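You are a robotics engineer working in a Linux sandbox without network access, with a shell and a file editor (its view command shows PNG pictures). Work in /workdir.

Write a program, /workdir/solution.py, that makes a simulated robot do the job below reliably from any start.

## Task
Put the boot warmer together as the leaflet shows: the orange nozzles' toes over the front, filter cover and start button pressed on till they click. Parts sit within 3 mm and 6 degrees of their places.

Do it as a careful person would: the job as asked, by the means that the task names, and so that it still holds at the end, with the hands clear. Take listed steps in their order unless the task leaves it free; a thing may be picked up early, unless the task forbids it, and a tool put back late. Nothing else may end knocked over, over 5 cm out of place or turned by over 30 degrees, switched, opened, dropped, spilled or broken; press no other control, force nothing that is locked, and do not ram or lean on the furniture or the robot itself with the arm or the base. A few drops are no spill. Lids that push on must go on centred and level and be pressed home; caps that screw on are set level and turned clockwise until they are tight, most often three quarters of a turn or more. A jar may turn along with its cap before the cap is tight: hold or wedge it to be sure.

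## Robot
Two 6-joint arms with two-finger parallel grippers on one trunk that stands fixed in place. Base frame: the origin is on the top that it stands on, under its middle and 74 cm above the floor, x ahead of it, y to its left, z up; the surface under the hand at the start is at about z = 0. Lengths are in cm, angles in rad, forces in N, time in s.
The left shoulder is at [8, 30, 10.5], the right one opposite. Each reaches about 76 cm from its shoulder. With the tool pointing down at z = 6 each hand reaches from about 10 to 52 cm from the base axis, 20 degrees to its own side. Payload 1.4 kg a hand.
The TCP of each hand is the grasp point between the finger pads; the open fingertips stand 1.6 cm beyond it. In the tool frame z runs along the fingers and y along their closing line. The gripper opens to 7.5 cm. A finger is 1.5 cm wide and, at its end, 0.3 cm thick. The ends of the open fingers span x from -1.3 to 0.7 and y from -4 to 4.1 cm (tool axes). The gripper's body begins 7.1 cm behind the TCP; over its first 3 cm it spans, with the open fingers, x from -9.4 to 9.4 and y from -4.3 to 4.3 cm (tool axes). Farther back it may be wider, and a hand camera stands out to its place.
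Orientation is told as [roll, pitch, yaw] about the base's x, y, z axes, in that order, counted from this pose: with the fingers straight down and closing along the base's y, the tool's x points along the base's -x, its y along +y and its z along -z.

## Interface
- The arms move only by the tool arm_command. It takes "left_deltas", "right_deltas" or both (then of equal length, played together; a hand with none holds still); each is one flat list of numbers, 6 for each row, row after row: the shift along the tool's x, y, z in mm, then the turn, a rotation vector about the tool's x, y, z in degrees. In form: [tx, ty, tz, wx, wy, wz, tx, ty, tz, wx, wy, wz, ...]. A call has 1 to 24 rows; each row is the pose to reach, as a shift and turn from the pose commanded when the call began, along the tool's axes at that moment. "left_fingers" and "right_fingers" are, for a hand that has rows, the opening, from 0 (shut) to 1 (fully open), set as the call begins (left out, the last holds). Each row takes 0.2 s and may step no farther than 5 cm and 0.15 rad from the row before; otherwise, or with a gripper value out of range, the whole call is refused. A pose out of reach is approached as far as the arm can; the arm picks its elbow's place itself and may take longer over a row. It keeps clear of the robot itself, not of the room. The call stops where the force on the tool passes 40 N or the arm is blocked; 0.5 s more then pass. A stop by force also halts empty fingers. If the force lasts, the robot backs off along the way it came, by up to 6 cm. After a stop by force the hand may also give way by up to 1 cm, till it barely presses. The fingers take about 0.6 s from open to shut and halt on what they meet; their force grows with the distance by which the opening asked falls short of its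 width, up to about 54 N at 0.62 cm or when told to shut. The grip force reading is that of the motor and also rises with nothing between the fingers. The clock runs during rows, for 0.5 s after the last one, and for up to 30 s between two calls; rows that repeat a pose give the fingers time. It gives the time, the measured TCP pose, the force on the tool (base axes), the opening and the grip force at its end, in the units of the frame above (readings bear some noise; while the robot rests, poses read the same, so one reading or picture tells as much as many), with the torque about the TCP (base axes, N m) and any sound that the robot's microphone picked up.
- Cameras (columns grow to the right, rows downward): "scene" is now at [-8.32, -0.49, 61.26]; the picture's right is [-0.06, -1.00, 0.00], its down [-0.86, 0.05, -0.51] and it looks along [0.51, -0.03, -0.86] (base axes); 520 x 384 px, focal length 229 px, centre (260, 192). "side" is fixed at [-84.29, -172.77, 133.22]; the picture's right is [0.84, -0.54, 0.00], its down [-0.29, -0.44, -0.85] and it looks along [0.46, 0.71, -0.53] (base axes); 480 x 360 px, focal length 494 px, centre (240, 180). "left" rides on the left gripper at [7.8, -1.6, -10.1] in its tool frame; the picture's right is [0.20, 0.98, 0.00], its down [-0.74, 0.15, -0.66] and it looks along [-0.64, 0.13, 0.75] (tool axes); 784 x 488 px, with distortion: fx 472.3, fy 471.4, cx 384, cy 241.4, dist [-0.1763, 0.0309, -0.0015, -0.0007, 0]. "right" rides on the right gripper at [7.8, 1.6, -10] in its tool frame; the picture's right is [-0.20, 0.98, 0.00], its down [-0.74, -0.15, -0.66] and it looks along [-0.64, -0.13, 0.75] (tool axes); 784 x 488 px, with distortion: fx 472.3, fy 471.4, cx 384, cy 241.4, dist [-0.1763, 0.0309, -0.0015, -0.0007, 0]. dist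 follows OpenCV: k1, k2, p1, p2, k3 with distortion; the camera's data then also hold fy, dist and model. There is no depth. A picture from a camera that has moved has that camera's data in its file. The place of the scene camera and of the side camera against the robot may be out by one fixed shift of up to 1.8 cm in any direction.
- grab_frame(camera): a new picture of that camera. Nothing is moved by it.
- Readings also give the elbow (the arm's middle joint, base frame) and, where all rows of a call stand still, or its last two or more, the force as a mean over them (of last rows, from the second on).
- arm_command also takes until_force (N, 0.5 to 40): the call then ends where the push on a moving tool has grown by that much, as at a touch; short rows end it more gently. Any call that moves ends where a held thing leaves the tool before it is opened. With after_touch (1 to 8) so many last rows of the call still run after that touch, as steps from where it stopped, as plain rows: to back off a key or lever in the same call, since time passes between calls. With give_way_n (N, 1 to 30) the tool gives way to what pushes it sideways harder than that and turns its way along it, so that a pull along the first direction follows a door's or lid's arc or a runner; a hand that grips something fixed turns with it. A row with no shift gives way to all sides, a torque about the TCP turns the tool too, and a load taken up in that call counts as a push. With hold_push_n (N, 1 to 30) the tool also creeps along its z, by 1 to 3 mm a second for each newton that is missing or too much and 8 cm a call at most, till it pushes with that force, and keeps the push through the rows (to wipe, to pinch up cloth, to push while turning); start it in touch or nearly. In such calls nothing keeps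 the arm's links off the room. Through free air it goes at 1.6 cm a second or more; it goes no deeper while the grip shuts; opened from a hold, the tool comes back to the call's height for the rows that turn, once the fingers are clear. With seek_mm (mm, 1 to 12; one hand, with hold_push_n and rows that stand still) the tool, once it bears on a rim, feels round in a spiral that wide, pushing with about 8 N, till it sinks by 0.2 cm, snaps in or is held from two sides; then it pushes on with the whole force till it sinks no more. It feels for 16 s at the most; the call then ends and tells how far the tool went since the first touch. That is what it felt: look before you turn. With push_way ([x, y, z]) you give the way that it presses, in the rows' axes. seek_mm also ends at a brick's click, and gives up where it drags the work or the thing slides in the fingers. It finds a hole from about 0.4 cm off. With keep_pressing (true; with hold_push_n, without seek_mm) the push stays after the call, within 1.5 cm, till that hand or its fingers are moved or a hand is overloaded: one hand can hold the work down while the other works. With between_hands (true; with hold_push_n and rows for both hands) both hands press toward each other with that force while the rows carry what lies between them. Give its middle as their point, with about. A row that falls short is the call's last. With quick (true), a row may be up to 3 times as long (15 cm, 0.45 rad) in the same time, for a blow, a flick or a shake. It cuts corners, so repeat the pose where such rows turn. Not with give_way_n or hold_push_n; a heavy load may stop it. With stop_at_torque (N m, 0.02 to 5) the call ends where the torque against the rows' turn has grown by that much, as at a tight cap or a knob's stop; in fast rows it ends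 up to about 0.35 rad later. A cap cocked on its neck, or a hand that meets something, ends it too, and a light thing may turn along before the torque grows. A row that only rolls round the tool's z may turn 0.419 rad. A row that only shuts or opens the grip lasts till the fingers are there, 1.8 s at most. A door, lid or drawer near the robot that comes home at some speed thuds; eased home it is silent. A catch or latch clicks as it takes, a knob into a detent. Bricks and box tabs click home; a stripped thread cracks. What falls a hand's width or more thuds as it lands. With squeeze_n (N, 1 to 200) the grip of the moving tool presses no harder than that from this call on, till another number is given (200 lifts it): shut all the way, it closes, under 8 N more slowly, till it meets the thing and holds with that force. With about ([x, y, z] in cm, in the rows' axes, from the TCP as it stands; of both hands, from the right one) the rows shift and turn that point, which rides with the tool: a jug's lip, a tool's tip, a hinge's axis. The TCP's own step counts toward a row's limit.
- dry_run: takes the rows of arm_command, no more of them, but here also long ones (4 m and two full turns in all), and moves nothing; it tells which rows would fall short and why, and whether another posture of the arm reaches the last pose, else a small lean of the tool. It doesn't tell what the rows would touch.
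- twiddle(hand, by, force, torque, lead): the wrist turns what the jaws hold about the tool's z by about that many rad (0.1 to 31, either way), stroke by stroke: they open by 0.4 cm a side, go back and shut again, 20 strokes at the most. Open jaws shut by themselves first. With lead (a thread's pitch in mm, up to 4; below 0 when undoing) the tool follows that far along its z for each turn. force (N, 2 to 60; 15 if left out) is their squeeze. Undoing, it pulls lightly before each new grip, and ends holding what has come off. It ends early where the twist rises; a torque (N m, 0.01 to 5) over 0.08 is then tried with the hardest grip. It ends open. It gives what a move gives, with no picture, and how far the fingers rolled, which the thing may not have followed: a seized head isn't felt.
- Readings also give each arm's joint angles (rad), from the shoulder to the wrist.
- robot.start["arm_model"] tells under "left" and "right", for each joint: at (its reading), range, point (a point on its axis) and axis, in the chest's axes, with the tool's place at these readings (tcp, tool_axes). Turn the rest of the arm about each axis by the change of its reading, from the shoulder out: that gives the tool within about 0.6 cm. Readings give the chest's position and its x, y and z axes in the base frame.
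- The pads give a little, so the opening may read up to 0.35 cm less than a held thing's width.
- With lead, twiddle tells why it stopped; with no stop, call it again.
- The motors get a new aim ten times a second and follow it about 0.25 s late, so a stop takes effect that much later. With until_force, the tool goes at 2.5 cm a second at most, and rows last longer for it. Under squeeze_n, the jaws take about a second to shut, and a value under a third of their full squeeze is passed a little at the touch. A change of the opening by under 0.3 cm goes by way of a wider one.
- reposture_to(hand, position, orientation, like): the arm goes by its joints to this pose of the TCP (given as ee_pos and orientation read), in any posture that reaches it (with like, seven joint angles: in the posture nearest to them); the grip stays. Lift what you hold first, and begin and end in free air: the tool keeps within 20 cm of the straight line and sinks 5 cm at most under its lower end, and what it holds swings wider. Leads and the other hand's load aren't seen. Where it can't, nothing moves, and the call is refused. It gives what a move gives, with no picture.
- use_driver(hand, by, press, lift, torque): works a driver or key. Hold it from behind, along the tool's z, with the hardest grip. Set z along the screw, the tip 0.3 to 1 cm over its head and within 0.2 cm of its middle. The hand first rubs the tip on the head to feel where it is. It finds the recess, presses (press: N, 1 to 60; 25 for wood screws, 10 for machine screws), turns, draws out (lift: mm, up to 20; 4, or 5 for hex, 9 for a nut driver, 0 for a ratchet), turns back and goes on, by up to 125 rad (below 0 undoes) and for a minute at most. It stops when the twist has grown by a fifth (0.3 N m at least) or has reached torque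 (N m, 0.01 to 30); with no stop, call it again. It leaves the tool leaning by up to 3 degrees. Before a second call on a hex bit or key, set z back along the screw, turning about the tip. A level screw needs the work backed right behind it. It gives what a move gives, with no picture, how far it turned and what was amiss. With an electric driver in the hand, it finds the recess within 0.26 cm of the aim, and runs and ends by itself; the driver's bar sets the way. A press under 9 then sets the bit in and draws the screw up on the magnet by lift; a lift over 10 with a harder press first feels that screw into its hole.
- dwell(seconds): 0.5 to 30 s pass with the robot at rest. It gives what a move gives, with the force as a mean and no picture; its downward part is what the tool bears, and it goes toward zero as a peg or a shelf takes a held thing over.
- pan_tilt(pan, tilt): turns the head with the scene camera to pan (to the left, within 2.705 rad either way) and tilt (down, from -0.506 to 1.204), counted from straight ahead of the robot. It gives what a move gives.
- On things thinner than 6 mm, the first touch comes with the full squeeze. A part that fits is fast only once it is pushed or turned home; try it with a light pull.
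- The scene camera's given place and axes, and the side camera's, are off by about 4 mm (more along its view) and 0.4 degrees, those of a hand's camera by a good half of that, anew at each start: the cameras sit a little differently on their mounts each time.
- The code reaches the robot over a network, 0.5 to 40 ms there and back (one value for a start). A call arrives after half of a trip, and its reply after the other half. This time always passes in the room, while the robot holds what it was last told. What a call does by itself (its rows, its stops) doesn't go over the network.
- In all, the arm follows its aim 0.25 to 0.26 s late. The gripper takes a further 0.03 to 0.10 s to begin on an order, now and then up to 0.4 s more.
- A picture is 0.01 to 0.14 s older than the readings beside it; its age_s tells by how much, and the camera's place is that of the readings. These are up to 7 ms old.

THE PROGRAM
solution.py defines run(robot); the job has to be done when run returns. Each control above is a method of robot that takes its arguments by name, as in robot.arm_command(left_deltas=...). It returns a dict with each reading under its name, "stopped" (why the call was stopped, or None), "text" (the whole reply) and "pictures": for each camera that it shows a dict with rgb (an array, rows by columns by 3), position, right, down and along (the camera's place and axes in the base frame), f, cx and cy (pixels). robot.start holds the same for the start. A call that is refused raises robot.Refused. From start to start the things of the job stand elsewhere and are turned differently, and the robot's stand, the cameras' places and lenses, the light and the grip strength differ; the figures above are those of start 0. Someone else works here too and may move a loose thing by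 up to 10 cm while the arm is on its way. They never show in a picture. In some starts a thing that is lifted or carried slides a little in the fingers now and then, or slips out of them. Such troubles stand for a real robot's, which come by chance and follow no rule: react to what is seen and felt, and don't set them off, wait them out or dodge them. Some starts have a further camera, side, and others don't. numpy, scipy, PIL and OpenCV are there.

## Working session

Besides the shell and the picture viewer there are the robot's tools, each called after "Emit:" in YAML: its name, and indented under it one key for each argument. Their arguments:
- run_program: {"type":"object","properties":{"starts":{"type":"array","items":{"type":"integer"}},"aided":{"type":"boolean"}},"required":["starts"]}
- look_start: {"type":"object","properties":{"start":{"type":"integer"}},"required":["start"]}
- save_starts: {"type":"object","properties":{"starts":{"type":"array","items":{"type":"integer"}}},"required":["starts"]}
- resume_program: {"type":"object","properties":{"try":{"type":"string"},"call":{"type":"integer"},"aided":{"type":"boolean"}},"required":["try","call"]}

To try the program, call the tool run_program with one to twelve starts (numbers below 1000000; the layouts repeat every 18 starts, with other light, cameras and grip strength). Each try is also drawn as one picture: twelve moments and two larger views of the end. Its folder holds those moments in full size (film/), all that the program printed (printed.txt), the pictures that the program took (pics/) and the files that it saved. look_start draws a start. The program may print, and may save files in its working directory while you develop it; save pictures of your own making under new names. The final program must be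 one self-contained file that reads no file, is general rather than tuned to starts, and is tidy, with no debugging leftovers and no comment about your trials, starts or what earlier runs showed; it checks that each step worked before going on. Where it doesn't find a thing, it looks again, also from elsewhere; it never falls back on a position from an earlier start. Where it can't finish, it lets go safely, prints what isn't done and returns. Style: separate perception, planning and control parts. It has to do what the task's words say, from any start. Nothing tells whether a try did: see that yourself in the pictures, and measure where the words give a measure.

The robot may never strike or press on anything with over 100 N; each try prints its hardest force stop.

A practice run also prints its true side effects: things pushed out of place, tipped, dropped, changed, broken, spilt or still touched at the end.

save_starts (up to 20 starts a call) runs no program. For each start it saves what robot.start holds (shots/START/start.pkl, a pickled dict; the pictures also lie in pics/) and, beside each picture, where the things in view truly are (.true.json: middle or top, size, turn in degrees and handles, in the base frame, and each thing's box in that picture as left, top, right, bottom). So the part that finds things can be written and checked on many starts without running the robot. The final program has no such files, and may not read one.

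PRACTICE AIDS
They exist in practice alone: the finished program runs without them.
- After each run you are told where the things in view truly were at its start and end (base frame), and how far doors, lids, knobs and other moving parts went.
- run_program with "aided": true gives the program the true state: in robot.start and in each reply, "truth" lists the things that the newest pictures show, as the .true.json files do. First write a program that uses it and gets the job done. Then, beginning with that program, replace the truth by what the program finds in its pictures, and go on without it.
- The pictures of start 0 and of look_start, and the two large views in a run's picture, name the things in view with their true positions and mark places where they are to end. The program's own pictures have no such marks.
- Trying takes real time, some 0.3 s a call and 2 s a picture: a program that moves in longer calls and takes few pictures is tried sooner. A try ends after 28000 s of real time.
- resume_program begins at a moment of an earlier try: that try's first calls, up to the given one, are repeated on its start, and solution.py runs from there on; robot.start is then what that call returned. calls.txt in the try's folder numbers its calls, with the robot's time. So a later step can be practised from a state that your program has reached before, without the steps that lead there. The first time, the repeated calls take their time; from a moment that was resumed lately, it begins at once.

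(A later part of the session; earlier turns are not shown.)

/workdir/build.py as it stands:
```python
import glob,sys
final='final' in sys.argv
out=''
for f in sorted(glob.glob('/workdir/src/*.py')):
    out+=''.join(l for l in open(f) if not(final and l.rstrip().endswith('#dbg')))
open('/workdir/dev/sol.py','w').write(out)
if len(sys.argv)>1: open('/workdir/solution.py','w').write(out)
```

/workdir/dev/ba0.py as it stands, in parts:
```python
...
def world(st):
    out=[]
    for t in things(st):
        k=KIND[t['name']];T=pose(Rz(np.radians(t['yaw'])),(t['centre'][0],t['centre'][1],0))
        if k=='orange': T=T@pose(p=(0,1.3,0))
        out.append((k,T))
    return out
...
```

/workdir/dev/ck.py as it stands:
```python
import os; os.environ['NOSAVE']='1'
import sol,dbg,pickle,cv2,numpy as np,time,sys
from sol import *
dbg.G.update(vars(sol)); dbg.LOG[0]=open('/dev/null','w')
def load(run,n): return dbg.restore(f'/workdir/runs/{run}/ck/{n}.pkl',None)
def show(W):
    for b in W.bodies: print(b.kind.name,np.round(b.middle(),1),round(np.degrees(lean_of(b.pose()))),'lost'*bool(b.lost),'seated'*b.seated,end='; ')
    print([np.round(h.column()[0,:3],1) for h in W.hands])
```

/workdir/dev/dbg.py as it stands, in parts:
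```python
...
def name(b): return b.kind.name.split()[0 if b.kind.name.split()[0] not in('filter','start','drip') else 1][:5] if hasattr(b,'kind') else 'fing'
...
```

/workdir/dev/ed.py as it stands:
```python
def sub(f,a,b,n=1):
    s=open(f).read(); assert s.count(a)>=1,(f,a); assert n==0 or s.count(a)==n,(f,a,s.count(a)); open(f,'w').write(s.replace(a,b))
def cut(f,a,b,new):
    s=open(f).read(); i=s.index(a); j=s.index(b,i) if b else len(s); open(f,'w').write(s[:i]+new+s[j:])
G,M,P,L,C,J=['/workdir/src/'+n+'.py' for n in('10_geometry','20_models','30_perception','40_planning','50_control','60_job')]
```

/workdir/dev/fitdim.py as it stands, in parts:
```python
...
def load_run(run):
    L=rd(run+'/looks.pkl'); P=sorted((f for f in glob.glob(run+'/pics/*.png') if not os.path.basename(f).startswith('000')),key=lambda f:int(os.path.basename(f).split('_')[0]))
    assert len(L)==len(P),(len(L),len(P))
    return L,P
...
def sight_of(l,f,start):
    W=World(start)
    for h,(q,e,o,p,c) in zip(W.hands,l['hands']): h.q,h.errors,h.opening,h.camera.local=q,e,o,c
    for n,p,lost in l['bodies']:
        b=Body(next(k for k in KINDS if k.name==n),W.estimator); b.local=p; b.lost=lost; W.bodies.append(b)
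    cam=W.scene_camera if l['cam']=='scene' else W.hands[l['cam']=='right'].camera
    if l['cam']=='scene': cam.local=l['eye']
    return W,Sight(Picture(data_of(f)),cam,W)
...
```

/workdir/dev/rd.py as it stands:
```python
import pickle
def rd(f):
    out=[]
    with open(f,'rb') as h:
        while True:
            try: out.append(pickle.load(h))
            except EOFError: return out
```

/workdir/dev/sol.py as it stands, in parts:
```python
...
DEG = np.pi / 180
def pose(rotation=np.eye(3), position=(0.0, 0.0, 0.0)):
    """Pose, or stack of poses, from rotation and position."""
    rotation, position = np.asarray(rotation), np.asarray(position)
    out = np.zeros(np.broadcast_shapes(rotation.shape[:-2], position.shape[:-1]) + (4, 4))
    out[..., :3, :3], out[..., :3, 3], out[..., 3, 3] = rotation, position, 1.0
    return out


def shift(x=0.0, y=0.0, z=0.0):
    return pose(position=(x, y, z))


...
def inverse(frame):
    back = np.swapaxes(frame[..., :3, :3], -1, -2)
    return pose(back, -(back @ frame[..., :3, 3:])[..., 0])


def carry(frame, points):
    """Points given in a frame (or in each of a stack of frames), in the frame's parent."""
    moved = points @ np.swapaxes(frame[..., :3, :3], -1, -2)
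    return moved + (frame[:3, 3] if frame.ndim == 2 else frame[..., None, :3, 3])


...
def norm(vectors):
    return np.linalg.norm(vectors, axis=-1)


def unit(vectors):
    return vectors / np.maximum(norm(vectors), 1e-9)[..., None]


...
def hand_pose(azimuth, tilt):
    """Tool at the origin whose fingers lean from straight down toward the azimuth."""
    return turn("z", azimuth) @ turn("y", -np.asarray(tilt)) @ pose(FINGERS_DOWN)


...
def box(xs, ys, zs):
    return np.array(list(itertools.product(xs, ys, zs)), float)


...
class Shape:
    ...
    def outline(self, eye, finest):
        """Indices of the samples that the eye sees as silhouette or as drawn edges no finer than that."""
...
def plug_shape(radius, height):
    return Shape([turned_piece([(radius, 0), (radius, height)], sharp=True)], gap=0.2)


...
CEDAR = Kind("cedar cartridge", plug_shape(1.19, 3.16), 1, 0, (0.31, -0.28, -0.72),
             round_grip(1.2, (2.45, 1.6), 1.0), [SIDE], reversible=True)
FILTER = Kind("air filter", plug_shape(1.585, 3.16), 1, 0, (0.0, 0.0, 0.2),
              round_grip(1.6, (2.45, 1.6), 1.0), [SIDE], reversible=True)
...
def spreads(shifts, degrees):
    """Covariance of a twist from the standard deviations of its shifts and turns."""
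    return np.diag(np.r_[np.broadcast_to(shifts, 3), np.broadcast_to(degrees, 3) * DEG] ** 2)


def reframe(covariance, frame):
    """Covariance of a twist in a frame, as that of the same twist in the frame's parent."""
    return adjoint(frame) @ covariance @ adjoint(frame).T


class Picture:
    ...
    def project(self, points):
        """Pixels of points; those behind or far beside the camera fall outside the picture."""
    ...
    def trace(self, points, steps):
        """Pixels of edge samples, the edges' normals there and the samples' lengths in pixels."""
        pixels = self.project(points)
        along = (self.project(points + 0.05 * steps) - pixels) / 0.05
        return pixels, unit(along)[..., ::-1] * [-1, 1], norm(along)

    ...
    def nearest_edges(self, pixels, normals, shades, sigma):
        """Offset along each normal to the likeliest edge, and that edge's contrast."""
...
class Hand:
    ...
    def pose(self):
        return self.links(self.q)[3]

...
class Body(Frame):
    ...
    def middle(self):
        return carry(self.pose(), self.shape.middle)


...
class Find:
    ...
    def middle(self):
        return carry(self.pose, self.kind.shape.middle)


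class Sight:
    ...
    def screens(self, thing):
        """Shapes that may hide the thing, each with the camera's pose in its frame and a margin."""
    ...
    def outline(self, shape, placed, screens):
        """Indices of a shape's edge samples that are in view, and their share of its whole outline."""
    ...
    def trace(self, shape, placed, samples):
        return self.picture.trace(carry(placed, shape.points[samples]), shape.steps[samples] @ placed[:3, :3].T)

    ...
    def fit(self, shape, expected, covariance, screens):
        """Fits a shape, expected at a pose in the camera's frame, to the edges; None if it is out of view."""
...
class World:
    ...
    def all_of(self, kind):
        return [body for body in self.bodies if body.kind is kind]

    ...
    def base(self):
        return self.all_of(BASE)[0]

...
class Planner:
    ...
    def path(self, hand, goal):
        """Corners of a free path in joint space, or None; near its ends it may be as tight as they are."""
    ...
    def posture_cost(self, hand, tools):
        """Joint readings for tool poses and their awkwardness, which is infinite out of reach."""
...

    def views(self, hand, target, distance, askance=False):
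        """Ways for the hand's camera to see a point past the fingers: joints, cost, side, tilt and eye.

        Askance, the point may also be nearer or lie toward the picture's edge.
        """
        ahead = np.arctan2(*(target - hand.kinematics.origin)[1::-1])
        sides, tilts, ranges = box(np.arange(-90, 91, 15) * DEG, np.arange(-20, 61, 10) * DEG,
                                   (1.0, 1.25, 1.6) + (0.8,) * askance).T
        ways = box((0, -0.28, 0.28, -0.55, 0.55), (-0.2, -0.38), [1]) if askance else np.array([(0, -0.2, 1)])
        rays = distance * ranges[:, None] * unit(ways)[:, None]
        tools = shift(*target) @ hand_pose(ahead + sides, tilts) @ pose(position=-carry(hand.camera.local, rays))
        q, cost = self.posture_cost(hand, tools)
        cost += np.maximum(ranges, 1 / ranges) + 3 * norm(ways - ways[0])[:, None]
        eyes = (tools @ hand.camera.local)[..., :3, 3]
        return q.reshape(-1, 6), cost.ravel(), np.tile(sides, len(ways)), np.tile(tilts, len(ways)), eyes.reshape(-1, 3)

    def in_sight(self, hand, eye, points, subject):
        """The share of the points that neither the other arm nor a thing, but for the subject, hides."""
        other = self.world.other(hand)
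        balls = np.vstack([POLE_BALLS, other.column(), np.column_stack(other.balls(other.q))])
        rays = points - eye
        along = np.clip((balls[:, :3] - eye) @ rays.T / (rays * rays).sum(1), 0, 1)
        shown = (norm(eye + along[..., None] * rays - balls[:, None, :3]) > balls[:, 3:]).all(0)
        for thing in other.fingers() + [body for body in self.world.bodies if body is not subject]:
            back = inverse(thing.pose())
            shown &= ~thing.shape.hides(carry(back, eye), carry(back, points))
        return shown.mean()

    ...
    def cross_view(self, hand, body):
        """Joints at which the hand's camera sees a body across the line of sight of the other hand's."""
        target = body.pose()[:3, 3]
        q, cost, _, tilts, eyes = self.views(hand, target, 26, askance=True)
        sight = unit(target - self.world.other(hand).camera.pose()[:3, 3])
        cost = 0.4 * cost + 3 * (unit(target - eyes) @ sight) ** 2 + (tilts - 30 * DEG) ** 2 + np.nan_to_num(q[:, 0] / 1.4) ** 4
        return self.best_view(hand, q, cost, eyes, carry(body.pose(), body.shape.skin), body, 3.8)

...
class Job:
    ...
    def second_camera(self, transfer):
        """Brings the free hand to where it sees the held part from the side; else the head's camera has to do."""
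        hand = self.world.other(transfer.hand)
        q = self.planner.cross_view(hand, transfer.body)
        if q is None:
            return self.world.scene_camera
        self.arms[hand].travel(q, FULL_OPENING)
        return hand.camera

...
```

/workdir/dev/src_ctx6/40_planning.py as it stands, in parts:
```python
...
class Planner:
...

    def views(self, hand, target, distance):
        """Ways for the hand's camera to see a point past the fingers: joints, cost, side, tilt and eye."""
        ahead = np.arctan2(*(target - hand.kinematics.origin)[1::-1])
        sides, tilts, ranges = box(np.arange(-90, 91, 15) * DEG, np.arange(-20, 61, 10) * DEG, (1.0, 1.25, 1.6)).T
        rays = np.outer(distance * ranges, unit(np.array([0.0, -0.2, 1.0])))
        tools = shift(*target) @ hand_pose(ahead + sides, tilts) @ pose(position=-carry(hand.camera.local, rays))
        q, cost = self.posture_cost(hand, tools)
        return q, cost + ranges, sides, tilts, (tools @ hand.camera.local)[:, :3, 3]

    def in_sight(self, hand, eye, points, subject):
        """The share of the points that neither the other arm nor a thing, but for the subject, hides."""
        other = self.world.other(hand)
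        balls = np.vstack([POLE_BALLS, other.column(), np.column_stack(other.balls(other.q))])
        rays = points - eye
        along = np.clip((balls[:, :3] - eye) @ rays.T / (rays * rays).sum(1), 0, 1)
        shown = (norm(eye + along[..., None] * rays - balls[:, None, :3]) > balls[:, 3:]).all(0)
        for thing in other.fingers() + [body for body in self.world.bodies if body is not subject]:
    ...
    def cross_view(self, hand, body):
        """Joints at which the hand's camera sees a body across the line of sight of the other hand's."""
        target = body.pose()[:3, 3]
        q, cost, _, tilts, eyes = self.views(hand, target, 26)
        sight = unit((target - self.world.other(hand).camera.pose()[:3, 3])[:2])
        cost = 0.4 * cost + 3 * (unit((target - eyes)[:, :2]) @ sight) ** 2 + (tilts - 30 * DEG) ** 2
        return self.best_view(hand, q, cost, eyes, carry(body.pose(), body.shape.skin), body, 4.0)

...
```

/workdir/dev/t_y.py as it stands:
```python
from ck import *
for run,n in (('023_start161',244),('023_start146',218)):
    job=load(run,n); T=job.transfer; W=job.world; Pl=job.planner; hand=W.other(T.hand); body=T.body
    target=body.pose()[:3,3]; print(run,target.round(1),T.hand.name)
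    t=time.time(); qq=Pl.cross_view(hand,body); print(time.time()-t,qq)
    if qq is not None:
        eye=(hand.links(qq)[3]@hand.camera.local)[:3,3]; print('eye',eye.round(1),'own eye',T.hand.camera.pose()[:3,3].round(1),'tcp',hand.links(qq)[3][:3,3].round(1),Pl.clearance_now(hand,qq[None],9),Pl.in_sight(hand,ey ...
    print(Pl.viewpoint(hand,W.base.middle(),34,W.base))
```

```bash
cd /workdir/dev && python3 - <<'E'
from ed import *
cut(L,'    def views(self, hand, target, distance, askance=False):','    def in_sight(','''    def views(self, hand, target, distance):
        """Ways for the hand's camera to see a point past the fingers: joints, cost, side, tilt and eye.

        It costs more to see it from another distance, toward the picture's edge or with the arm swung far round.
        """
        ahead = np.arctan2(*(target - hand.kinematics.origin)[1::-1])
        sides, tilts, ranges = box(np.arange(-90, 91, 15) * DEG, np.arange(-20, 61, 10) * DEG, (0.8, 1.0, 1.25, 1.6)).T
        ways = box((0, -0.28, 0.28, -0.55, 0.55), (-0.2, -0.38), [1])
        rays = distance * ranges[:, None] * unit(ways)[:, None]
        tools = shift(*target) @ hand_pose(ahead + sides, tilts) @ pose(position=-carry(hand.camera.local, rays))
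        q, cost = self.posture_cost(hand, tools)
        cost += np.maximum(ranges, ranges ** -2) + 3 * norm(ways - ways[0])[:, None] + np.nan_to_num(q[..., 0] / 1.4) ** 6
        eyes = (tools @ hand.camera.local)[..., :3, 3]
        return q.reshape(-1, 6), cost.ravel(), np.tile(sides, len(ways)), np.tile(tilts, len(ways)), eyes.reshape(-1, 3)

''')
sub(L,"self.views(hand, target, 26, askance=True)","self.views(hand, target, 26)")
sub(L," + np.nan_to_num(q[:, 0] / 1.4) ** 4","")
sub(J,'''        if q is None:
            return self.world.scene_camera''','''        if q is None or self.planner.path(hand, q) is None:
            return self.world.scene_camera''')
E
cd .. && python3 build.py dev && cd dev && python3 t_y.py; ls faults.json exp.py
```

```text
023_start161 [20.1 -9.7  6.7] left
1.2174441814422607 [ 0.16367473 -0.00614027  1.61151503  1.46119791  1.23524371 -1.35031784]
eye [ 30.3 -35.2  24.2] own eye [13.8 -0.8 15.9] tcp [ 32.8 -24.4  17.7] [4.79889155] 0.9464285714285714 True
[-0.44432845 -0.22207409  2.30964077  1.3252881   0.73276078 -1.9439834 ]
023_start146 [10.7  9.9  7.5] right
0.7719810009002686 [ 0.38377627 -0.51433889  2.06396453  1.31912587  1.15464748 -0.88885327]
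eye [16.  31.4 21.1] own eye [ 6.6 -3.1 12.9] tcp [20.4 19.9 16.4] [4.50811061] 0.967391304347826 True
[ 0.54848075 -0.35286369  1.85979485  1.35808778  1.43667295 -0.39459436]
ls: cannot access 'faults.json': No such file or directory
ls: cannot access 'exp.py': No such file or directory
```

Emit:
run_program:
  starts: [158,161,146,160]
  aided: true

```text
start 158: the program ran to its end; ended at 757 s after 462 calls; force stops 0; side effects: none; picture: runs/024_start158/film.png
truly, at the start (base frame, cm): boot warmer base middle [23.3, -6.6, 3.6], turned 167.0 degrees; drip pan middle [32.7, 11.5, 0.8], turned -5.0 degrees; long grey tube middle [46.6, 21.6, 5.2], turned -53.0 degrees; long grey tube middle [22.2, 35.9, 5.2], turned 2.0 degrees; long grey tube middle [28.3, -24.0, 5.2], turned -43.0 degrees; long grey tube middle [46.2, -52.3, 5.2], turned -112.0 degrees; short black tube middle [39.2, 19.9, 3.7], turned 107.0 degrees; orange boot nozzle middle [25.5, 20.8, 3.2], turned -94.0 degrees; teal glove nozzle middle [36.8, 29.5, 3.4], turned 20.0 degrees; short black tube middle [39.5, -26.5, 3.7], turned 127.0 degrees; orange boot nozzle middle [31.6, -36.7, 3.2], turned -96.0 degrees; teal glove nozzle middle [30.5, -30.5, 3.4], turned -84.0 degrees; air filter middle [13.0, -23.9, 1.6], turned -72.0 degrees; cedar cartridge middle [40.3, -44.6, 1.6], turned -40.0 degrees; filter cover middle [25.3, -48.8, 1.9], turned 67.0 degrees; start button middle [11.8, 17.1, 0.9], turned -93.0 degrees
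truly, at the end (base frame, cm): boot warmer base middle [23.3, -6.6, 3.6], turned 167.0 degrees; drip pan middle [22.5, -10.7, 5.8], turned -13.0 degrees; long grey tube middle [18.9, -9.9, 10.6], turned -99.0 degrees; long grey tube middle [11.9, -8.3, 10.6], turned -132.0 degrees; long grey tube middle [25.9, -11.5, 10.6], turned 14.0 degrees; long grey tube middle [32.9, -13.1, 10.6], turned -49.0 degrees; short black tube middle [11.9, -8.4, 17.6], turned 85.0 degrees; orange boot nozzle middle [33.3, -11.8, 22.6], turned 168.0 degrees; teal glove nozzle middle [25.9, -11.5, 17.3], turned -40.0 degrees; short black tube middle [33.0, -13.1, 17.6], turned 159.0 degrees; orange boot nozzle middle [12.1, -7.1, 22.6], turned 167.0 degrees; teal glove nozzle middle [18.8, -10.0, 17.3], turned -98.0 degrees; air filter middle [33.3, -4.0, 6.6], turned 80.0 degrees; cedar cartridge middle [29.0, -3.1, 6.6], turned 16.0 degrees; filter cover middle [31.2, -3.5, 6.9], turned 167.0 degrees; start button middle [15.2, 0.4, 5.9], turned -144.0 degrees
The boot warmer is put together.

start 161: the program ran to its end; ended at 774 s after 493 calls; force stops 0; side effects: none; picture: runs/024_start161/film.png
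truly, at the start (base frame, cm): boot warmer base middle [28.9, -15.4, 3.6], turned 176.0 degrees; drip pan middle [27.2, 8.2, 0.8], turned 9.0 degrees; long grey tube middle [38.8, 21.4, 5.2], turned 1.0 degrees; long grey tube middle [9.0, 7.6, 5.2], turned 13.0 degrees; long grey tube middle [35.1, -44.6, 5.2], turned 110.0 degrees; long grey tube middle [49.3, -27.4, 5.2], turned 75.0 degrees; short black tube middle [56.6, 26.5, 3.7], turned 136.0 degrees; orange boot nozzle middle [22.1, 20.0, 3.2], turned 157.0 degrees; teal glove nozzle middle [41.0, 32.0, 3.4], turned -87.0 degrees; short black tube middle [51.2, -52.8, 3.7], turned 149.0 degrees; orange boot nozzle middle [41.8, -36.8, 3.2], turned -92.0 degrees; teal glove nozzle middle [36.7, -30.2, 3.4], turned -109.0 degrees; air filter middle [27.9, -35.2, 1.6], turned -116.0 degrees; cedar cartridge middle [43.1, -53.6, 1.6], turned 99.0 degrees; filter cover middle [25.1, -51.2, 1.9], turned 170.0 degrees; start button middle [32.5, 26.9, 0.9], turned -54.0 degrees
truly, at the end (base frame, cm): boot warmer base middle [28.9, -15.4, 3.6], turned 176.0 degrees; drip pan middle [28.7, -19.6, 5.8], turned -4.0 degrees; long grey tube middle [17.9, -18.9, 10.6], turned -45.0 degrees; long grey tube middle [32.3, -19.8, 10.6], turned -50.0 degrees; long grey tube middle [25.1, -19.3, 10.6], turned 155.0 degrees; long grey tube middle [39.4, -20.3, 10.6], turned 87.0 degrees; short black tube middle [17.9, -18.9, 17.6], turned 63.0 degrees; orange boot nozzle middle [17.9, -17.7, 22.6], turned 176.0 degrees; teal glove nozzle middle [32.3, -19.8, 17.3], turned -152.0 degrees; short black tube middle [39.5, -20.3, 17.6], turned 158.0 degrees; orange boot nozzle middle [39.5, -19.0, 22.6], turned 176.0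 degrees; teal glove nozzle middle [25.1, -19.3, 17.3], turned -110.0 degrees; air filter middle [38.3, -11.2, 6.6], turned -80.0 degrees; cedar cartridge middle [33.9, -11.0, 6.6], turned 135.0 degrees; filter cover middle [36.2, -11.1, 6.9], turned 176.0 degrees; start button middle [19.8, -9.8, 5.9], turned -152.0 degrees
Setback: the air filter is not where it should be.
The boot warmer is put together.

start 146: the program ran to its end; ended at 822 s after 485 calls; force stops 0; side effects: none; picture: runs/024_start146/film.png
truly, at the start (base frame, cm): boot warmer base middle [16.3, 1.2, 3.6], turned -85.0 degrees; drip pan middle [35.0, 1.0, 0.8], turned 84.0 degrees; long grey tube middle [46.9, 5.9, 5.2], turned -43.0 degrees; long grey tube middle [20.4, 24.0, 5.2], turned 67.0 degrees; long grey tube middle [20.7, -20.1, 5.2], turned 155.0 degrees; long grey tube middle [40.5, -52.1, 5.2], turned -28.0 degrees; short black tube middle [36.8, 40.9, 3.7], turned 125.0 degrees; orange boot nozzle middle [29.5, 23.4, 3.2], turned -83.0 degrees; teal glove nozzle middle [37.7, 33.0, 3.4], turned 122.0 degrees; short black tube middle [55.8, -32.8, 3.7], turned 13.0 degrees; orange boot nozzle middle [37.9, -32.5, 3.2], turned -76.0 degrees; teal glove nozzle middle [40.2, -20.8, 3.4], turned -115.0 degrees; air filter middle [30.1, -32.0, 1.6], turned -81.0 degrees; cedar cartridge middle [25.6, -41.8, 1.6], turned 73.0 degrees; filter cover middle [34.9, -42.4, 1.9], turned -87.0 degrees; start button middle [22.4, 32.2, 0.9], turned -85.0 degrees
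truly, at the end (base frame, cm): boot warmer base middle [16.3, 1.2, 3.6], turned -85.0 degrees; drip pan middle [20.5, 1.6, 5.8], turned 95.0 degrees; long grey tube middle [20.1, 5.1, 10.6], turned -67.0 degrees; long grey tube middle [19.6, 12.3, 10.6], turned 0.0 degrees; long grey tube middle [21.4, -9.2, 10.6], turned -151.0 degrees; long grey tube middle [20.7, -2.0, 10.6], turned 69.0 degrees; short black tube middle [21.3, -9.2, 17.6], turned 39.0 degrees; orange boot nozzle middle [18.3, 12.2, 22.6], turned -83.0 degrees; teal glove nozzle middle [20.1, 5.0, 17.3], turned 64.0 degrees; short black tube middle [19.6, 12.3, 17.6], turned 102.0 degrees; orange boot nozzle middle [20.0, -9.2, 22.6], turned -87.0 degrees; teal glove nozzle middle [20.7, -2.0, 17.3], turned -69.0 degrees; air filter middle [10.7, 9.9, 6.6], turned -55.0 degrees; cedar cartridge middle [11.0, 5.5, 6.6], turned 174.0 degrees; filter cover middle [10.9, 7.8, 6.9], turned 95.0 degrees; start button middle [12.1, -8.7, 5.9], turned 158.0 degrees
Setback: the air filter is not where it should be.
Setback: the orange nozzle has moved.
The boot warmer is put together.

start 160: the program ran to its end; ended at 754 s after 461 calls; force stops 0; side effects: none; picture: runs/024_start160/film.png
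truly, at the start (base frame, cm): boot warmer base middle [39.1, -23.1, 3.6], turned -86.0 degrees; drip pan middle [37.8, -3.1, 0.8], turned 0.0 degrees; long grey tube middle [46.0, 7.8, 5.2], turned -54.0 degrees; long grey tube middle [52.7, 19.3, 5.2], turned 24.0 degrees; long grey tube middle [48.8, -50.2, 5.2], turned 95.0 degrees; long grey tube middle [14.4, -33.1, 5.2], turned 85.0 degrees; short black tube middle [7.8, -9.3, 3.7], turned 59.0 degrees; orange boot nozzle middle [28.9, 5.3, 3.2], turned 152.0 degrees; teal glove nozzle middle [37.1, 12.7, 3.4], turned -71.0 degrees; short black tube middle [11.7, -47.1, 3.7], turned -78.0 degrees; orange boot nozzle middle [29.2, -53.1, 3.2], turned -78.0 degrees; teal glove nozzle middle [36.6, -43.8, 3.4], turned -89.0 degrees; air filter middle [19.8, -45.1, 1.6], turned 9.0 degrees; cedar cartridge middle [25.2, -60.4, 1.6], turned -38.0 degrees; filter cover middle [41.5, -58.9, 1.9], turned -25.0 degrees; start button middle [36.3, 19.6, 0.9], turned -53.0 degrees
truly, at the end (base frame, cm): boot warmer base middle [33.6, -25.8, 3.6], turned -85.0 degrees; drip pan middle [37.8, -25.3, 5.8], turned 95.0 degrees; long grey tube middle [38.8, -36.1, 10.6], turned -116.0 degrees; long grey tube middle [38.1, -28.9, 10.6], turned -32.0 degrees; long grey tube middle [37.5, -21.8, 10.6], turned 148.0 degrees; long grey tube middle [36.7, -14.6, 10.6], turned -74.0 degrees; short black tube middle [38.8, -36.0, 17.6], turned 4.0 degrees; orange boot nozzle middle [35.5, -14.6, 22.6], turned -85.0 degrees; teal glove nozzle middle [38.1, -28.9, 17.3], turned -143.0 degrees; short black tube middle [36.8, -14.5, 17.6], turned 29.0 degrees; orange boot nozzle middle [37.6, -36.2, 22.6], turned -84.0 degrees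; teal glove nozzle middle [37.5, -21.8, 17.3], turned -43.0 degrees; air filter middle [28.0, -17.1, 6.6], turned 96.0 degrees; filter cover middle [28.2, -19.3, 6.9], turned 96.0 degrees; start button middle [29.6, -35.7, 5.9], turned -88.0 degrees
Setback: the base is not where it should be.
The boot warmer is put together.
```

```bash
cd /workdir; python3 dev/vd.py runs/024*; cat > dev/seg.sh <<'E'
#!/bin/bash
# seg.sh run from to names
sed -n "$2,$3p" /workdir/runs/$1/log.txt | sed -E 's/ +/ /g; s/\[ /[/g' | awk -v N="^($4):" '{ if ($2=="LOOK") { s=$1" "$2" "$3" "$4; for(i=5;i<=NF;i++) if ($i ~ N || $i ~ /ALIAS/) s=s" "$i; n=index($0,"| err"); print s, (n?substr($0,n):"") } else print }' | cut -c1-${5:-170}
E
chmod +x dev/seg.sh; for s in 161 146 160; do grep -n -E "TRANSFER (air|drip)|SETBACK" runs/024_start$s/log.txt | cut -c1-130; done; grep -c ALIAS runs/024*/log.txt
```

```text
runs/024_start146 OK  xy 0.17 z 0.05 toes [2.0, -2.0]  | Setback: the air filter is not where it should be. Setback: the orange nozzle has moved. The boot warmer is put together.
runs/024_start158 OK  xy 0.15 z 0.05 toes [1.0, 0.0]  | The boot warmer is put together.
runs/024_start160 BAD xy 0.21 z 0.05 toes [0.0, 1.0] ['unseen cedar cartridge'] | Setback: the base is not where it should be. The boot warmer is put together.
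runs/024_start161 OK  xy 0.16 z 0.05 toes [0.0, 0.0]  | Setback: the air filter is not where it should be. The boot warmer is put together.
24:TRANSFER drip pan right at [27.3  8.2 -0. ] -> slot [ 28.8 -19.6   5. ] lean 0 tilt 10 wide 7.5 cost 0.3 real 61s
48:TRANSFER air filter right at [ 28.1 -35.2  -0. ] -> slot [ 38.5 -11.2   5.4] lean 0 tilt 20 wide 5.4 cost 0.0 real 114s
81:SETBACK the air filter is not where it should be
88:TRANSFER air filter right at [ 37.5 -12.   13.4] -> slot [ 38.5 -11.2   5. ] lean 0 tilt 26 wide 5.4 cost 0.0 real 194s
24:TRANSFER drip pan right at [35.1  1.  -0. ] -> slot [20.5  1.5  5. ] lean 0 tilt 10 wide 7.5 cost 0.2 real 63s
81:TRANSFER air filter right at [ 30.1 -32.   -0. ] -> slot [10.7  9.9  5.4] lean 0 tilt 20 wide 5.4 cost 0.0 real 188s
98:SETBACK the air filter is not where it should be
106:TRANSFER air filter right at [10.5  8.9 13.6] -> table [36.  0.  0.] lean 0 tilt 19 wide 5.4 cost 6.0 real 266s
119:TRANSFER air filter left at [35.8 -0.4 -0. ] -> slot [10.7  9.9  5.4] lean 0 tilt 20 wide 5.4 cost 0.0 real 287s
496:SETBACK the orange nozzle has moved
24:TRANSFER drip pan right at [37.8 -3.1 -0. ] -> slot [ 43.3 -22.9   5. ] lean 0 tilt 30 wide 6.7 cost 3.1 real 77s
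44:SETBACK the base is not where it should be
50:TRANSFER drip pan right at [ 43.8 -24.3  10.5] -> slot [ 37.9 -25.5   5. ] lean 0 tilt 30 wide 6.7 cost 0.8 real 126s
96:TRANSFER air filter right at [ 20.  -45.4  -0. ] -> slot [ 28.1 -17.4   5.4] lean 0 tilt 10 wide 5.4 cost 0.0 real 225s
runs/024_start146/log.txt:1
runs/024_start158/log.txt:0
runs/024_start160/log.txt:1
runs/024_start161/log.txt:0
```

```bash
cd /workdir && dev/seg.sh 024_start161 56 110 'air|base' | grep -v " n[0-9]" ; dev/seg.sh 024_start146 88 104 'air|base'; grep -o "LOOK [0-9]* [a-z]*\|\[ALIAS[^]]*\]" runs/024_start1{46,60}/log.txt | grep -B1 ALIAS
```

```text
#52 LOOK 17 right base:0.76/0.1 air:0.74/0.6 | err base[0.18 0.03 -0.13]t0/0.1 air[0.38 -0.09 -0.18]t0/1.0
#55 LOOK 18 right base:0.87/0.2 air:0.84/0.6 | err base[0.16 0.03 -0.13]t0/0.1 air[0.43 0.14 -0.16]t1/0.3
#56 LOOK 19 left base:0.90/0.4 air:0.95/0.5* | err base[0.16 0.01 -0.13]t0/0.1 air[0.19 0.01 -0. ]t1/1.5
#59 LOOK 20 right base:0.89/0.2 air:0.78/0.6 | err base[0.16 0.01 -0.13]t0/0.1 air[0.29 0.11 -0.09]t1/0.9
#60 LOOK 21 left base:0.88/0.4 air:0.74/0.8* | err base[0.16 -0. -0.13]t0/0.1 air[0.53 0.24 -0.4 ]t1/1.6
#66 LOOK 22 right base:0.83/0.3 air:0.90/0.4 | err base[0.17 0.01 -0.13]t0/0.1 air[0.5 0.08 -0.22]t0/1.0
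#67 LOOK 23 left base:0.88/0.4 air:0.72/0.5* | err base[0.17 -0. -0.13]t0/0.1 air[0.94 0.29 -0.34]t1/5.5
 misfit air filter 0.63 1.47 5.6
#70 LOOK 24 right base:0.86/0.3 air:0.79/0.6 | err base[0.17 -0. -0.13]t0/0.1 air[0.43 0.13 -0.27]t1/0.7
#71 LOOK 25 left base:0.88/0.4 air:0.65/0.7* | err base[0.17 -0.01 -0.13]t0/0.1 air[0.88 0.38 -1.09]t1/1.3
#73 LOOK 26 right base:0.87/0.3 air:0.62/0.7 | err base[0.16 -0. -0.13]t0/0.1 air[1.1 0.27 -0.89]t2/5.4
#74 LOOK 27 left base:0.88/0.4 air:0.19/0.8 | err base[0.17 -0.01 -0.13]t0/0.1 air[1.1 0.26 -0.9 ]t2/5.4 LOST:air
SETBACK the air filter is not where it should be
CHECKPOINT 74
#78 LOOK 28 scene base:0.89/0.8 air:0.80/0.5*? | err base[0.21 -0.02 -0.13]t0/0.1 air[0.87 0.12 -0.88]t2/7.5
FOUND air[37.7 -11.9 14.9]t7 MISSING []
TRANSFER air filter right at [37.5 -12. 13.4] -> slot [38.5 -11.2 5. ] lean 0 tilt 26 wide 5.4 cost 0.0 real 194s
#81 LOOK 29 right base:0.89/0.2 air:0.68/0.6 | err base[0.19 -0.01 -0.13]t0/0.0 air[0.27 0.03 0.02]t5/3.8
#82 LOOK 30 left base:0.94/0.7 air:0.85/0.6* | err base[0.2 -0.02 -0.13]t0/0.1 air[0.21 -0.01 0.02]t5/2.9
#85 LOOK 31 right base:0.87/0.2 air:0.79/0.6 | err base[0.19 0. -0.13]t0/0.0 air[0.41 0.04 -0.15]t3/3.9
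#86 LOOK 32 left base:0.92/0.6 air:0.76/0.6 | err base[0.2 -0.01 -0.13]t0/0.1 air[0.27 -0.01 -0.06]t3/3.8
#91 LOOK 33 right base:0.82/0.3 air:0.89/0.3 | err base[0.2 -0.01 -0.13]t0/0.0 air[0.2 -0.02 -0.08]t1/0.3
#92 LOOK 34 left base:0.90/0.6 air:0.83/0.2 | err base[0.2 -0.01 -0.13]t0/0.0 air[0.17 -0.04 -0.06]t1/0.4
 misfit air filter 0.05 0.35 0.4
#95 LOOK 35 right base:0.83/0.3 air:0.95/0.6 | err base[0.2 -0.02 -0.12]t0/0.0
CHECKPOINT 95
#98 LOOK 36 scene base:0.86/0.9 air:1.00/0.6 | err base[0.21 -0.02 -0.12]t0/0.0
#80 148 r n4 [29.58 -31.99 6.41] lag [-0.3 -0.14 -0.2 ] [0.1 0.5 -0.2] F [1 1 -2] o3.06 g37 
#81 LOOK 28 right air:0.74/0.6 | err base[-0.04 0.03 -0.15]t0/0.1 air[0.19 -0.03 -0.12]t0/0.6
#82 153 r n19 [10.7 9.4 12.41] lag [0.01 -0.01 -0.32] [-0.6 0.3 -0.3] F [0 4 0] o3.06 g37 
#83 164 l n24 [2.14 11.64 55.11] lag [-0.11 0.26 0.11] [-0.2 0.2 0.2] F [0 2 3] o7.5 g0 {'fingers': 1.0} 
#84 168 l n17 [-4.37 11.39 13.47] lag [0.05 0.06 -0.04] [-0.2 -0.1 -0. ] F [1 1 1] o7.5 g0 {'fingers': 1.0} 
#85 LOOK 29 right base:0.86/0.3 air:0.84/0.6 | err base[-0.04 0.03 -0.15]t0/0.1 air[0.04 0.2 -0.17]t2/0.5
#86 LOOK 30 left base:0.88/0.5 air:0.70/0.7 | err base[-0.02 0.03 -0.15]t0/0.1 air[0.05 0.16 -0.11]t2/0.4
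#87 170 r n3 [10.49 9.33 10.8 ] lag [0.03 -0.09 -0.21] [-0.4 0.4 -0.1] F [0 -1 0] o3.06 g37 
#88 LOOK 31 right base:0.87/0.3 air:0.84/0.6 | err base[-0.03 0.04 -0.15]t0/0.1 air[0.06 0.25 -0.16]t1/0.2
#89 LOOK 32 left base:0.86/0.4 air:0.37/0.6 | err base[-0.02 0.03 -0.15]t0/0.1 air[0.07 0.25 -0.16]t1/0.2 LOST:air
SETBACK the air filter is not where it should be
CHECKPOINT 89
#90 172 r n3 [10.53 9.33 10.77] lag [0.02 -0.09 -0.21] [-0.4 0.4 -0.1] F [1 1 0] o3.06 g37 {'n': 40, 'fingers': 0.0} 
#91 179 l n24 [-10.28 23.28 69.66] lag [0.17 0.03 0.21] [0.3 0.6 -0.9] F [0 1 4] o7.5 g0 
#92 184 l n24 [28.46 18.84 53.42] lag [-0.12 0.11 0.02] [-0.1 -0.3 0.1] F [1 0 3] o7.5 g0 
#93 187 l n11 [32.87 43.84 40.09] lag [-0.24 0.14 0.01] [-0.4 -0.1 0.1] F [0 1 -1] o7.5 g0 
#94 189 r n9 [10.37 8.39 16.98] lag [0.08 -0.07 0.13] [-0.1 0.2 -0.1] F [-1 -8 -6] o3.06 g38 
runs/024_start146/log.txt:LOOK 158 right
runs/024_start146/log.txt:[ALIAS pan 0.69/0.5>0.74/0.5]
--
runs/024_start160/log.txt:LOOK 12 right
runs/024_start160/log.txt:[ALIAS base 0.28/0.5>0.25/0.4]
runs/024_start160/log.txt:[ALIAS base 0.28/0.5>0.30/0.6]
```

```bash
cd /workdir/dev && cat > t_crop.py <<'E'
# t_crop.py kindprefix out run:n ... : raw crop and overlay crop round a body
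from fitdim import *
dbg.LOG[0]=open('/dev/null','w')
start=pickle.load(open('/workdir/shots/0/start.pkl','rb')); cols=[]; C={}
for a in sys.argv[2:]:
    run,n=a.split(':'); n=int(n)
    if run not in C: C[run]=load_run('/workdir/runs/'+run)
    L,Pp=C[run]; W,s=sight_of(L[n],Pp[n],start)
    bs=[b for b in W.bodies if b.kind.name.startswith(sys.argv[1])]; b=max(bs,key=lambda b:b.middle()[2])
    Pc=inverse(s.camera.pose())@b.pose(); mid=carry(Pc,b.shape.middle); u=s.picture.project(mid); r=int(1.25*b.shape.radius*s.picture.focal[0]/mid[2])
    sc=200/(2*r); M=np.array([[sc,0,100-sc*u[0]],[0,sc,100-sc*u[1]]])
    raw=cv2.warpAffine(s.picture.rgb.astype('uint8')[...,::-1].copy(),M,(200,200),flags=cv2.INTER_CUBIC); ov=raw.copy()
    sm,_=s.outline(b.shape,Pc,s.screens(b))
    if len(sm)>1:
        p,nn,_=s.trace(b.shape,Pc,sm); o,c=s.picture.nearest_edges(p,nn,b.shape.shade[sm],1.2)
        for q,aa,g in zip(p,o,c): cv2.circle(ov,tuple(np.round(M@np.r_[q,1]).astype(int)),1,(0,200,0) if g>0.014 and abs(aa)<1.1 else (0,0,255),-1)
    f=(lambda x:x[::-1,::-1]) if L[n]['cam']!='scene' else (lambda x:x)
    cols.append(np.vstack([f(raw),f(ov)]))
cv2.imwrite('/workdir/v/a.png',np.hstack(cols))
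E
python3 t_crop.py air 024_start161:17 024_start161:19 024_start161:20 024_start161:21 024_start161:23 024_start161:25 024_start146:32
```

```text
(no output)
```

View /workdir/v/a.png

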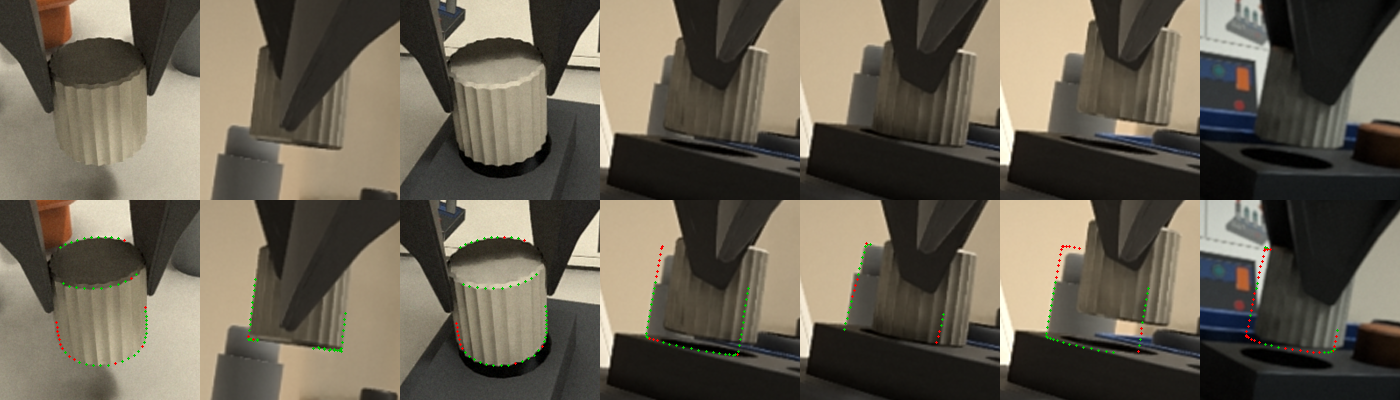

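```bash
cd /workdir/dev && cat > t_dim.py <<'E'
from fitdim import *
dbg.LOG[0]=open('/dev/null','w')
start=pickle.load(open('/workdir/shots/0/start.pkl','rb'))
K={'air':(FILTER,'air filter'),'cedar':(CEDAR,'cedar cartridge')}[sys.argv[1]]; S=[]
for run in sorted(glob.glob('/workdir/runs/01[689]*')+glob.glob('/workdir/runs/02[034]*')):
    try: L,Pp=load_run(run)
    except Exception as e: continue
    k=0
    for l,f in zip(L,Pp):
        if l['cam']=='scene' or not l['truth']: continue
        t=[x for x in l['truth'] if x['name']==K[1]]; tb=[x for x in l['truth'] if x['name']=='boot warmer base']
        if not t or not tb or t[0]['centre'][2]<8.5 or t[0].get('tilt',0)>2 or k>=2: continue
        h=l['hands'][l['cam']=='right']
        if norm(h[3][:3,3]-t[0]['centre'])>3: continue
        W,s=sight_of(l,f,start); b=W.all_of(K[0])[0]; W.hands[l['cam']=='right'].held=b
        eb=W.base.middle()-tb[0]['centre']+[0,0,0.15]; k+=1
        S.append((s,b,np.array(t[0]['centre'])+eb))
print(len(S))
for r in map(float,sys.argv[2].split(',')):
  for h in map(float,sys.argv[3].split(',')):
    sh=plug_shape(r,h); E=[]
    for s,b,c in S:
        P0=inverse(s.camera.pose())@shift(*c)@shift(z=-h/2)
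        m=s.fit(sh,P0,reframe(spreads(0.3,0.5),shift(z=h/2)),s.screens(b))
        if m:
            e=carry(m.pose,sh.middle)-carry(P0,sh.middle); ray=unit(carry(P0,sh.middle)); w=s.camera.pose()[:3,:3]@e; fw=unit((s.camera.pose()[:3,:3]@ray)[:2])
            E.append((e@ray,w[:2]@fw,w[0]*fw[1]-w[1]*fw[0],w[2],m.support))
    E=np.array(E); print(r,h,'ray,fwd,side,z,support',np.median(E,0).round(3),E.std(0).round(2))
E
python3 t_dim.py air 1.52,1.55,1.585 3.1,3.16,3.22; python3 t_dim.py cedar 1.17,1.19,1.21 3.1,3.16,3.22
```

```text
bash:  9027 Killed                     python3 t_dim.py air 1.52,1.55,1.585 3.1,3.16,3.22
bash:  9031 Killed                     python3 t_dim.py cedar 1.17,1.19,1.21 3.1,3.16,3.22
```

```bash
cd /workdir/dev && cat > t_dim.py <<'E'
from fitdim import *
import collections,gc
dbg.LOG[0]=open('/dev/null','w')
start=pickle.load(open('/workdir/shots/0/start.pkl','rb'))
K={'air':(FILTER,'air filter'),'cedar':(CEDAR,'cedar cartridge')}[sys.argv[1]]; R=collections.defaultdict(list)
SH={(r,h):plug_shape(r,h) for r in map(float,sys.argv[2].split(',')) for h in map(float,sys.argv[3].split(','))}
for run in sorted(glob.glob('/workdir/runs/01[689]*')+glob.glob('/workdir/runs/02[034]*')):
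    try: L,Pp=load_run(run)
    except Exception as e: continue
    k=0
    for l,f in zip(L,Pp):
        if l['cam']=='scene' or not l['truth']: continue
        t=[x for x in l['truth'] if x['name']==K[1]]; tb=[x for x in l['truth'] if x['name']=='boot warmer base']
        if not t or not tb or t[0]['centre'][2]<8.5 or t[0].get('tilt',0)>2 or k>=2: continue
        h=l['hands'][l['cam']=='right']
        if norm(h[3][:3,3]-t[0]['centre'])>3: continue
        W,s=sight_of(l,f,start); b=W.all_of(K[0])[0]; W.hands[l['cam']=='right'].held=b
        c=np.array(t[0]['centre'])+W.base.middle()-tb[0]['centre']+[0,0,0.15]; k+=1
        for (r,h),sh in SH.items():
            P0=inverse(s.camera.pose())@shift(*c)@shift(z=-h/2)
            m=s.fit(sh,P0,reframe(spreads(0.3,0.5),shift(z=h/2)),s.screens(b))
            if m:
                e=carry(m.pose,sh.middle)-carry(P0,sh.middle); ray=unit(carry(P0,sh.middle)); w=s.camera.pose()[:3,:3]@e; fw=unit((s.camera.pose()[:3,:3]@ray)[:2])
                R[r,h].append((e@ray,w[:2]@fw,w[0]*fw[1]-w[1]*fw[0],w[2],m.support))
        gc.collect()
for k,E in R.items(): E=np.array(E); print(k,len(E),'ray,fwd,side,z,support',np.median(E,0).round(3),E.std(0).round(2))
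E
python3 t_dim.py air 1.52,1.55,1.585 3.1,3.16,3.22 > /tmp/a.txt & python3 t_dim.py cedar 1.17,1.19,1.21 3.1,3.16,3.22; wait; cat /tmp/a.txt
```

```text
(1.17, 3.1) 53 ray,fwd,side,z,support [-0.073 -0.06   0.006  0.046  0.898] [0.06 0.06 0.03 0.04 0.07]
(1.17, 3.16) 53 ray,fwd,side,z,support [ 0.053  0.035  0.006 -0.042  0.835] [0.08 0.08 0.04 0.04 0.1 ]
(1.17, 3.22) 53 ray,fwd,side,z,support [ 0.199  0.158  0.006 -0.135  0.801] [0.1  0.12 0.04 0.05 0.1 ]
(1.19, 3.1) 53 ray,fwd,side,z,support [ 0.034  0.021  0.007 -0.013  0.937] [0.06 0.06 0.03 0.05 0.06]
(1.19, 3.16) 53 ray,fwd,side,z,support [ 0.17   0.113  0.006 -0.1    0.892] [0.07 0.07 0.03 0.06 0.07]
(1.19, 3.22) 53 ray,fwd,side,z,support [ 0.288  0.219  0.004 -0.191  0.842] [0.09 0.1  0.04 0.06 0.1 ]
(1.21, 3.1) 53 ray,fwd,side,z,support [ 0.142  0.106  0.005 -0.095  0.948] [0.06 0.05 0.03 0.06 0.06]
(1.21, 3.16) 53 ray,fwd,side,z,support [ 0.282  0.19   0.007 -0.181  0.933] [0.07 0.07 0.03 0.08 0.06]
(1.21, 3.22) 53 ray,fwd,side,z,support [ 0.415  0.301  0.006 -0.266  0.889] [0.07 0.1  0.03 0.08 0.08]
(1.52, 3.1) 51 ray,fwd,side,z,support [-0.171 -0.127 -0.001  0.104  0.754] [0.15 0.14 0.04 0.08 0.04]
(1.52, 3.16) 51 ray,fwd,side,z,support [-0.042 -0.03  -0.001  0.031  0.725] [0.22 0.2  0.04 0.11 0.05]
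(1.52, 3.22) 51 ray,fwd,side,z,support [ 0.076  0.056  0.005 -0.058  0.723] [0.24 0.21 0.05 0.12 0.08]
(1.55, 3.1) 51 ray,fwd,side,z,support [-0.036 -0.021 -0.004  0.021  0.79 ] [0.06 0.06 0.04 0.04 0.04]
(1.55, 3.16) 51 ray,fwd,side,z,support [ 0.082  0.059 -0.002 -0.058  0.758] [0.18 0.17 0.04 0.09 0.05]
(1.55, 3.22) 51 ray,fwd,side,z,support [ 0.203  0.156 -0.002 -0.134  0.73 ] [0.22 0.2  0.04 0.11 0.06]
(1.585, 3.1) 51 ray,fwd,side,z,support [ 0.133  0.1   -0.01  -0.073  0.839] [0.08 0.06 0.04 0.07 0.04]
(1.585, 3.16) 51 ray,fwd,side,z,support [ 0.25   0.185 -0.006 -0.161  0.795] [0.13 0.12 0.04 0.09 0.04]
(1.585, 3.22) 51 ray,fwd,side,z,support [ 0.364  0.272 -0.004 -0.246  0.756] [0.2  0.19 0.04 0.12 0.05]
```

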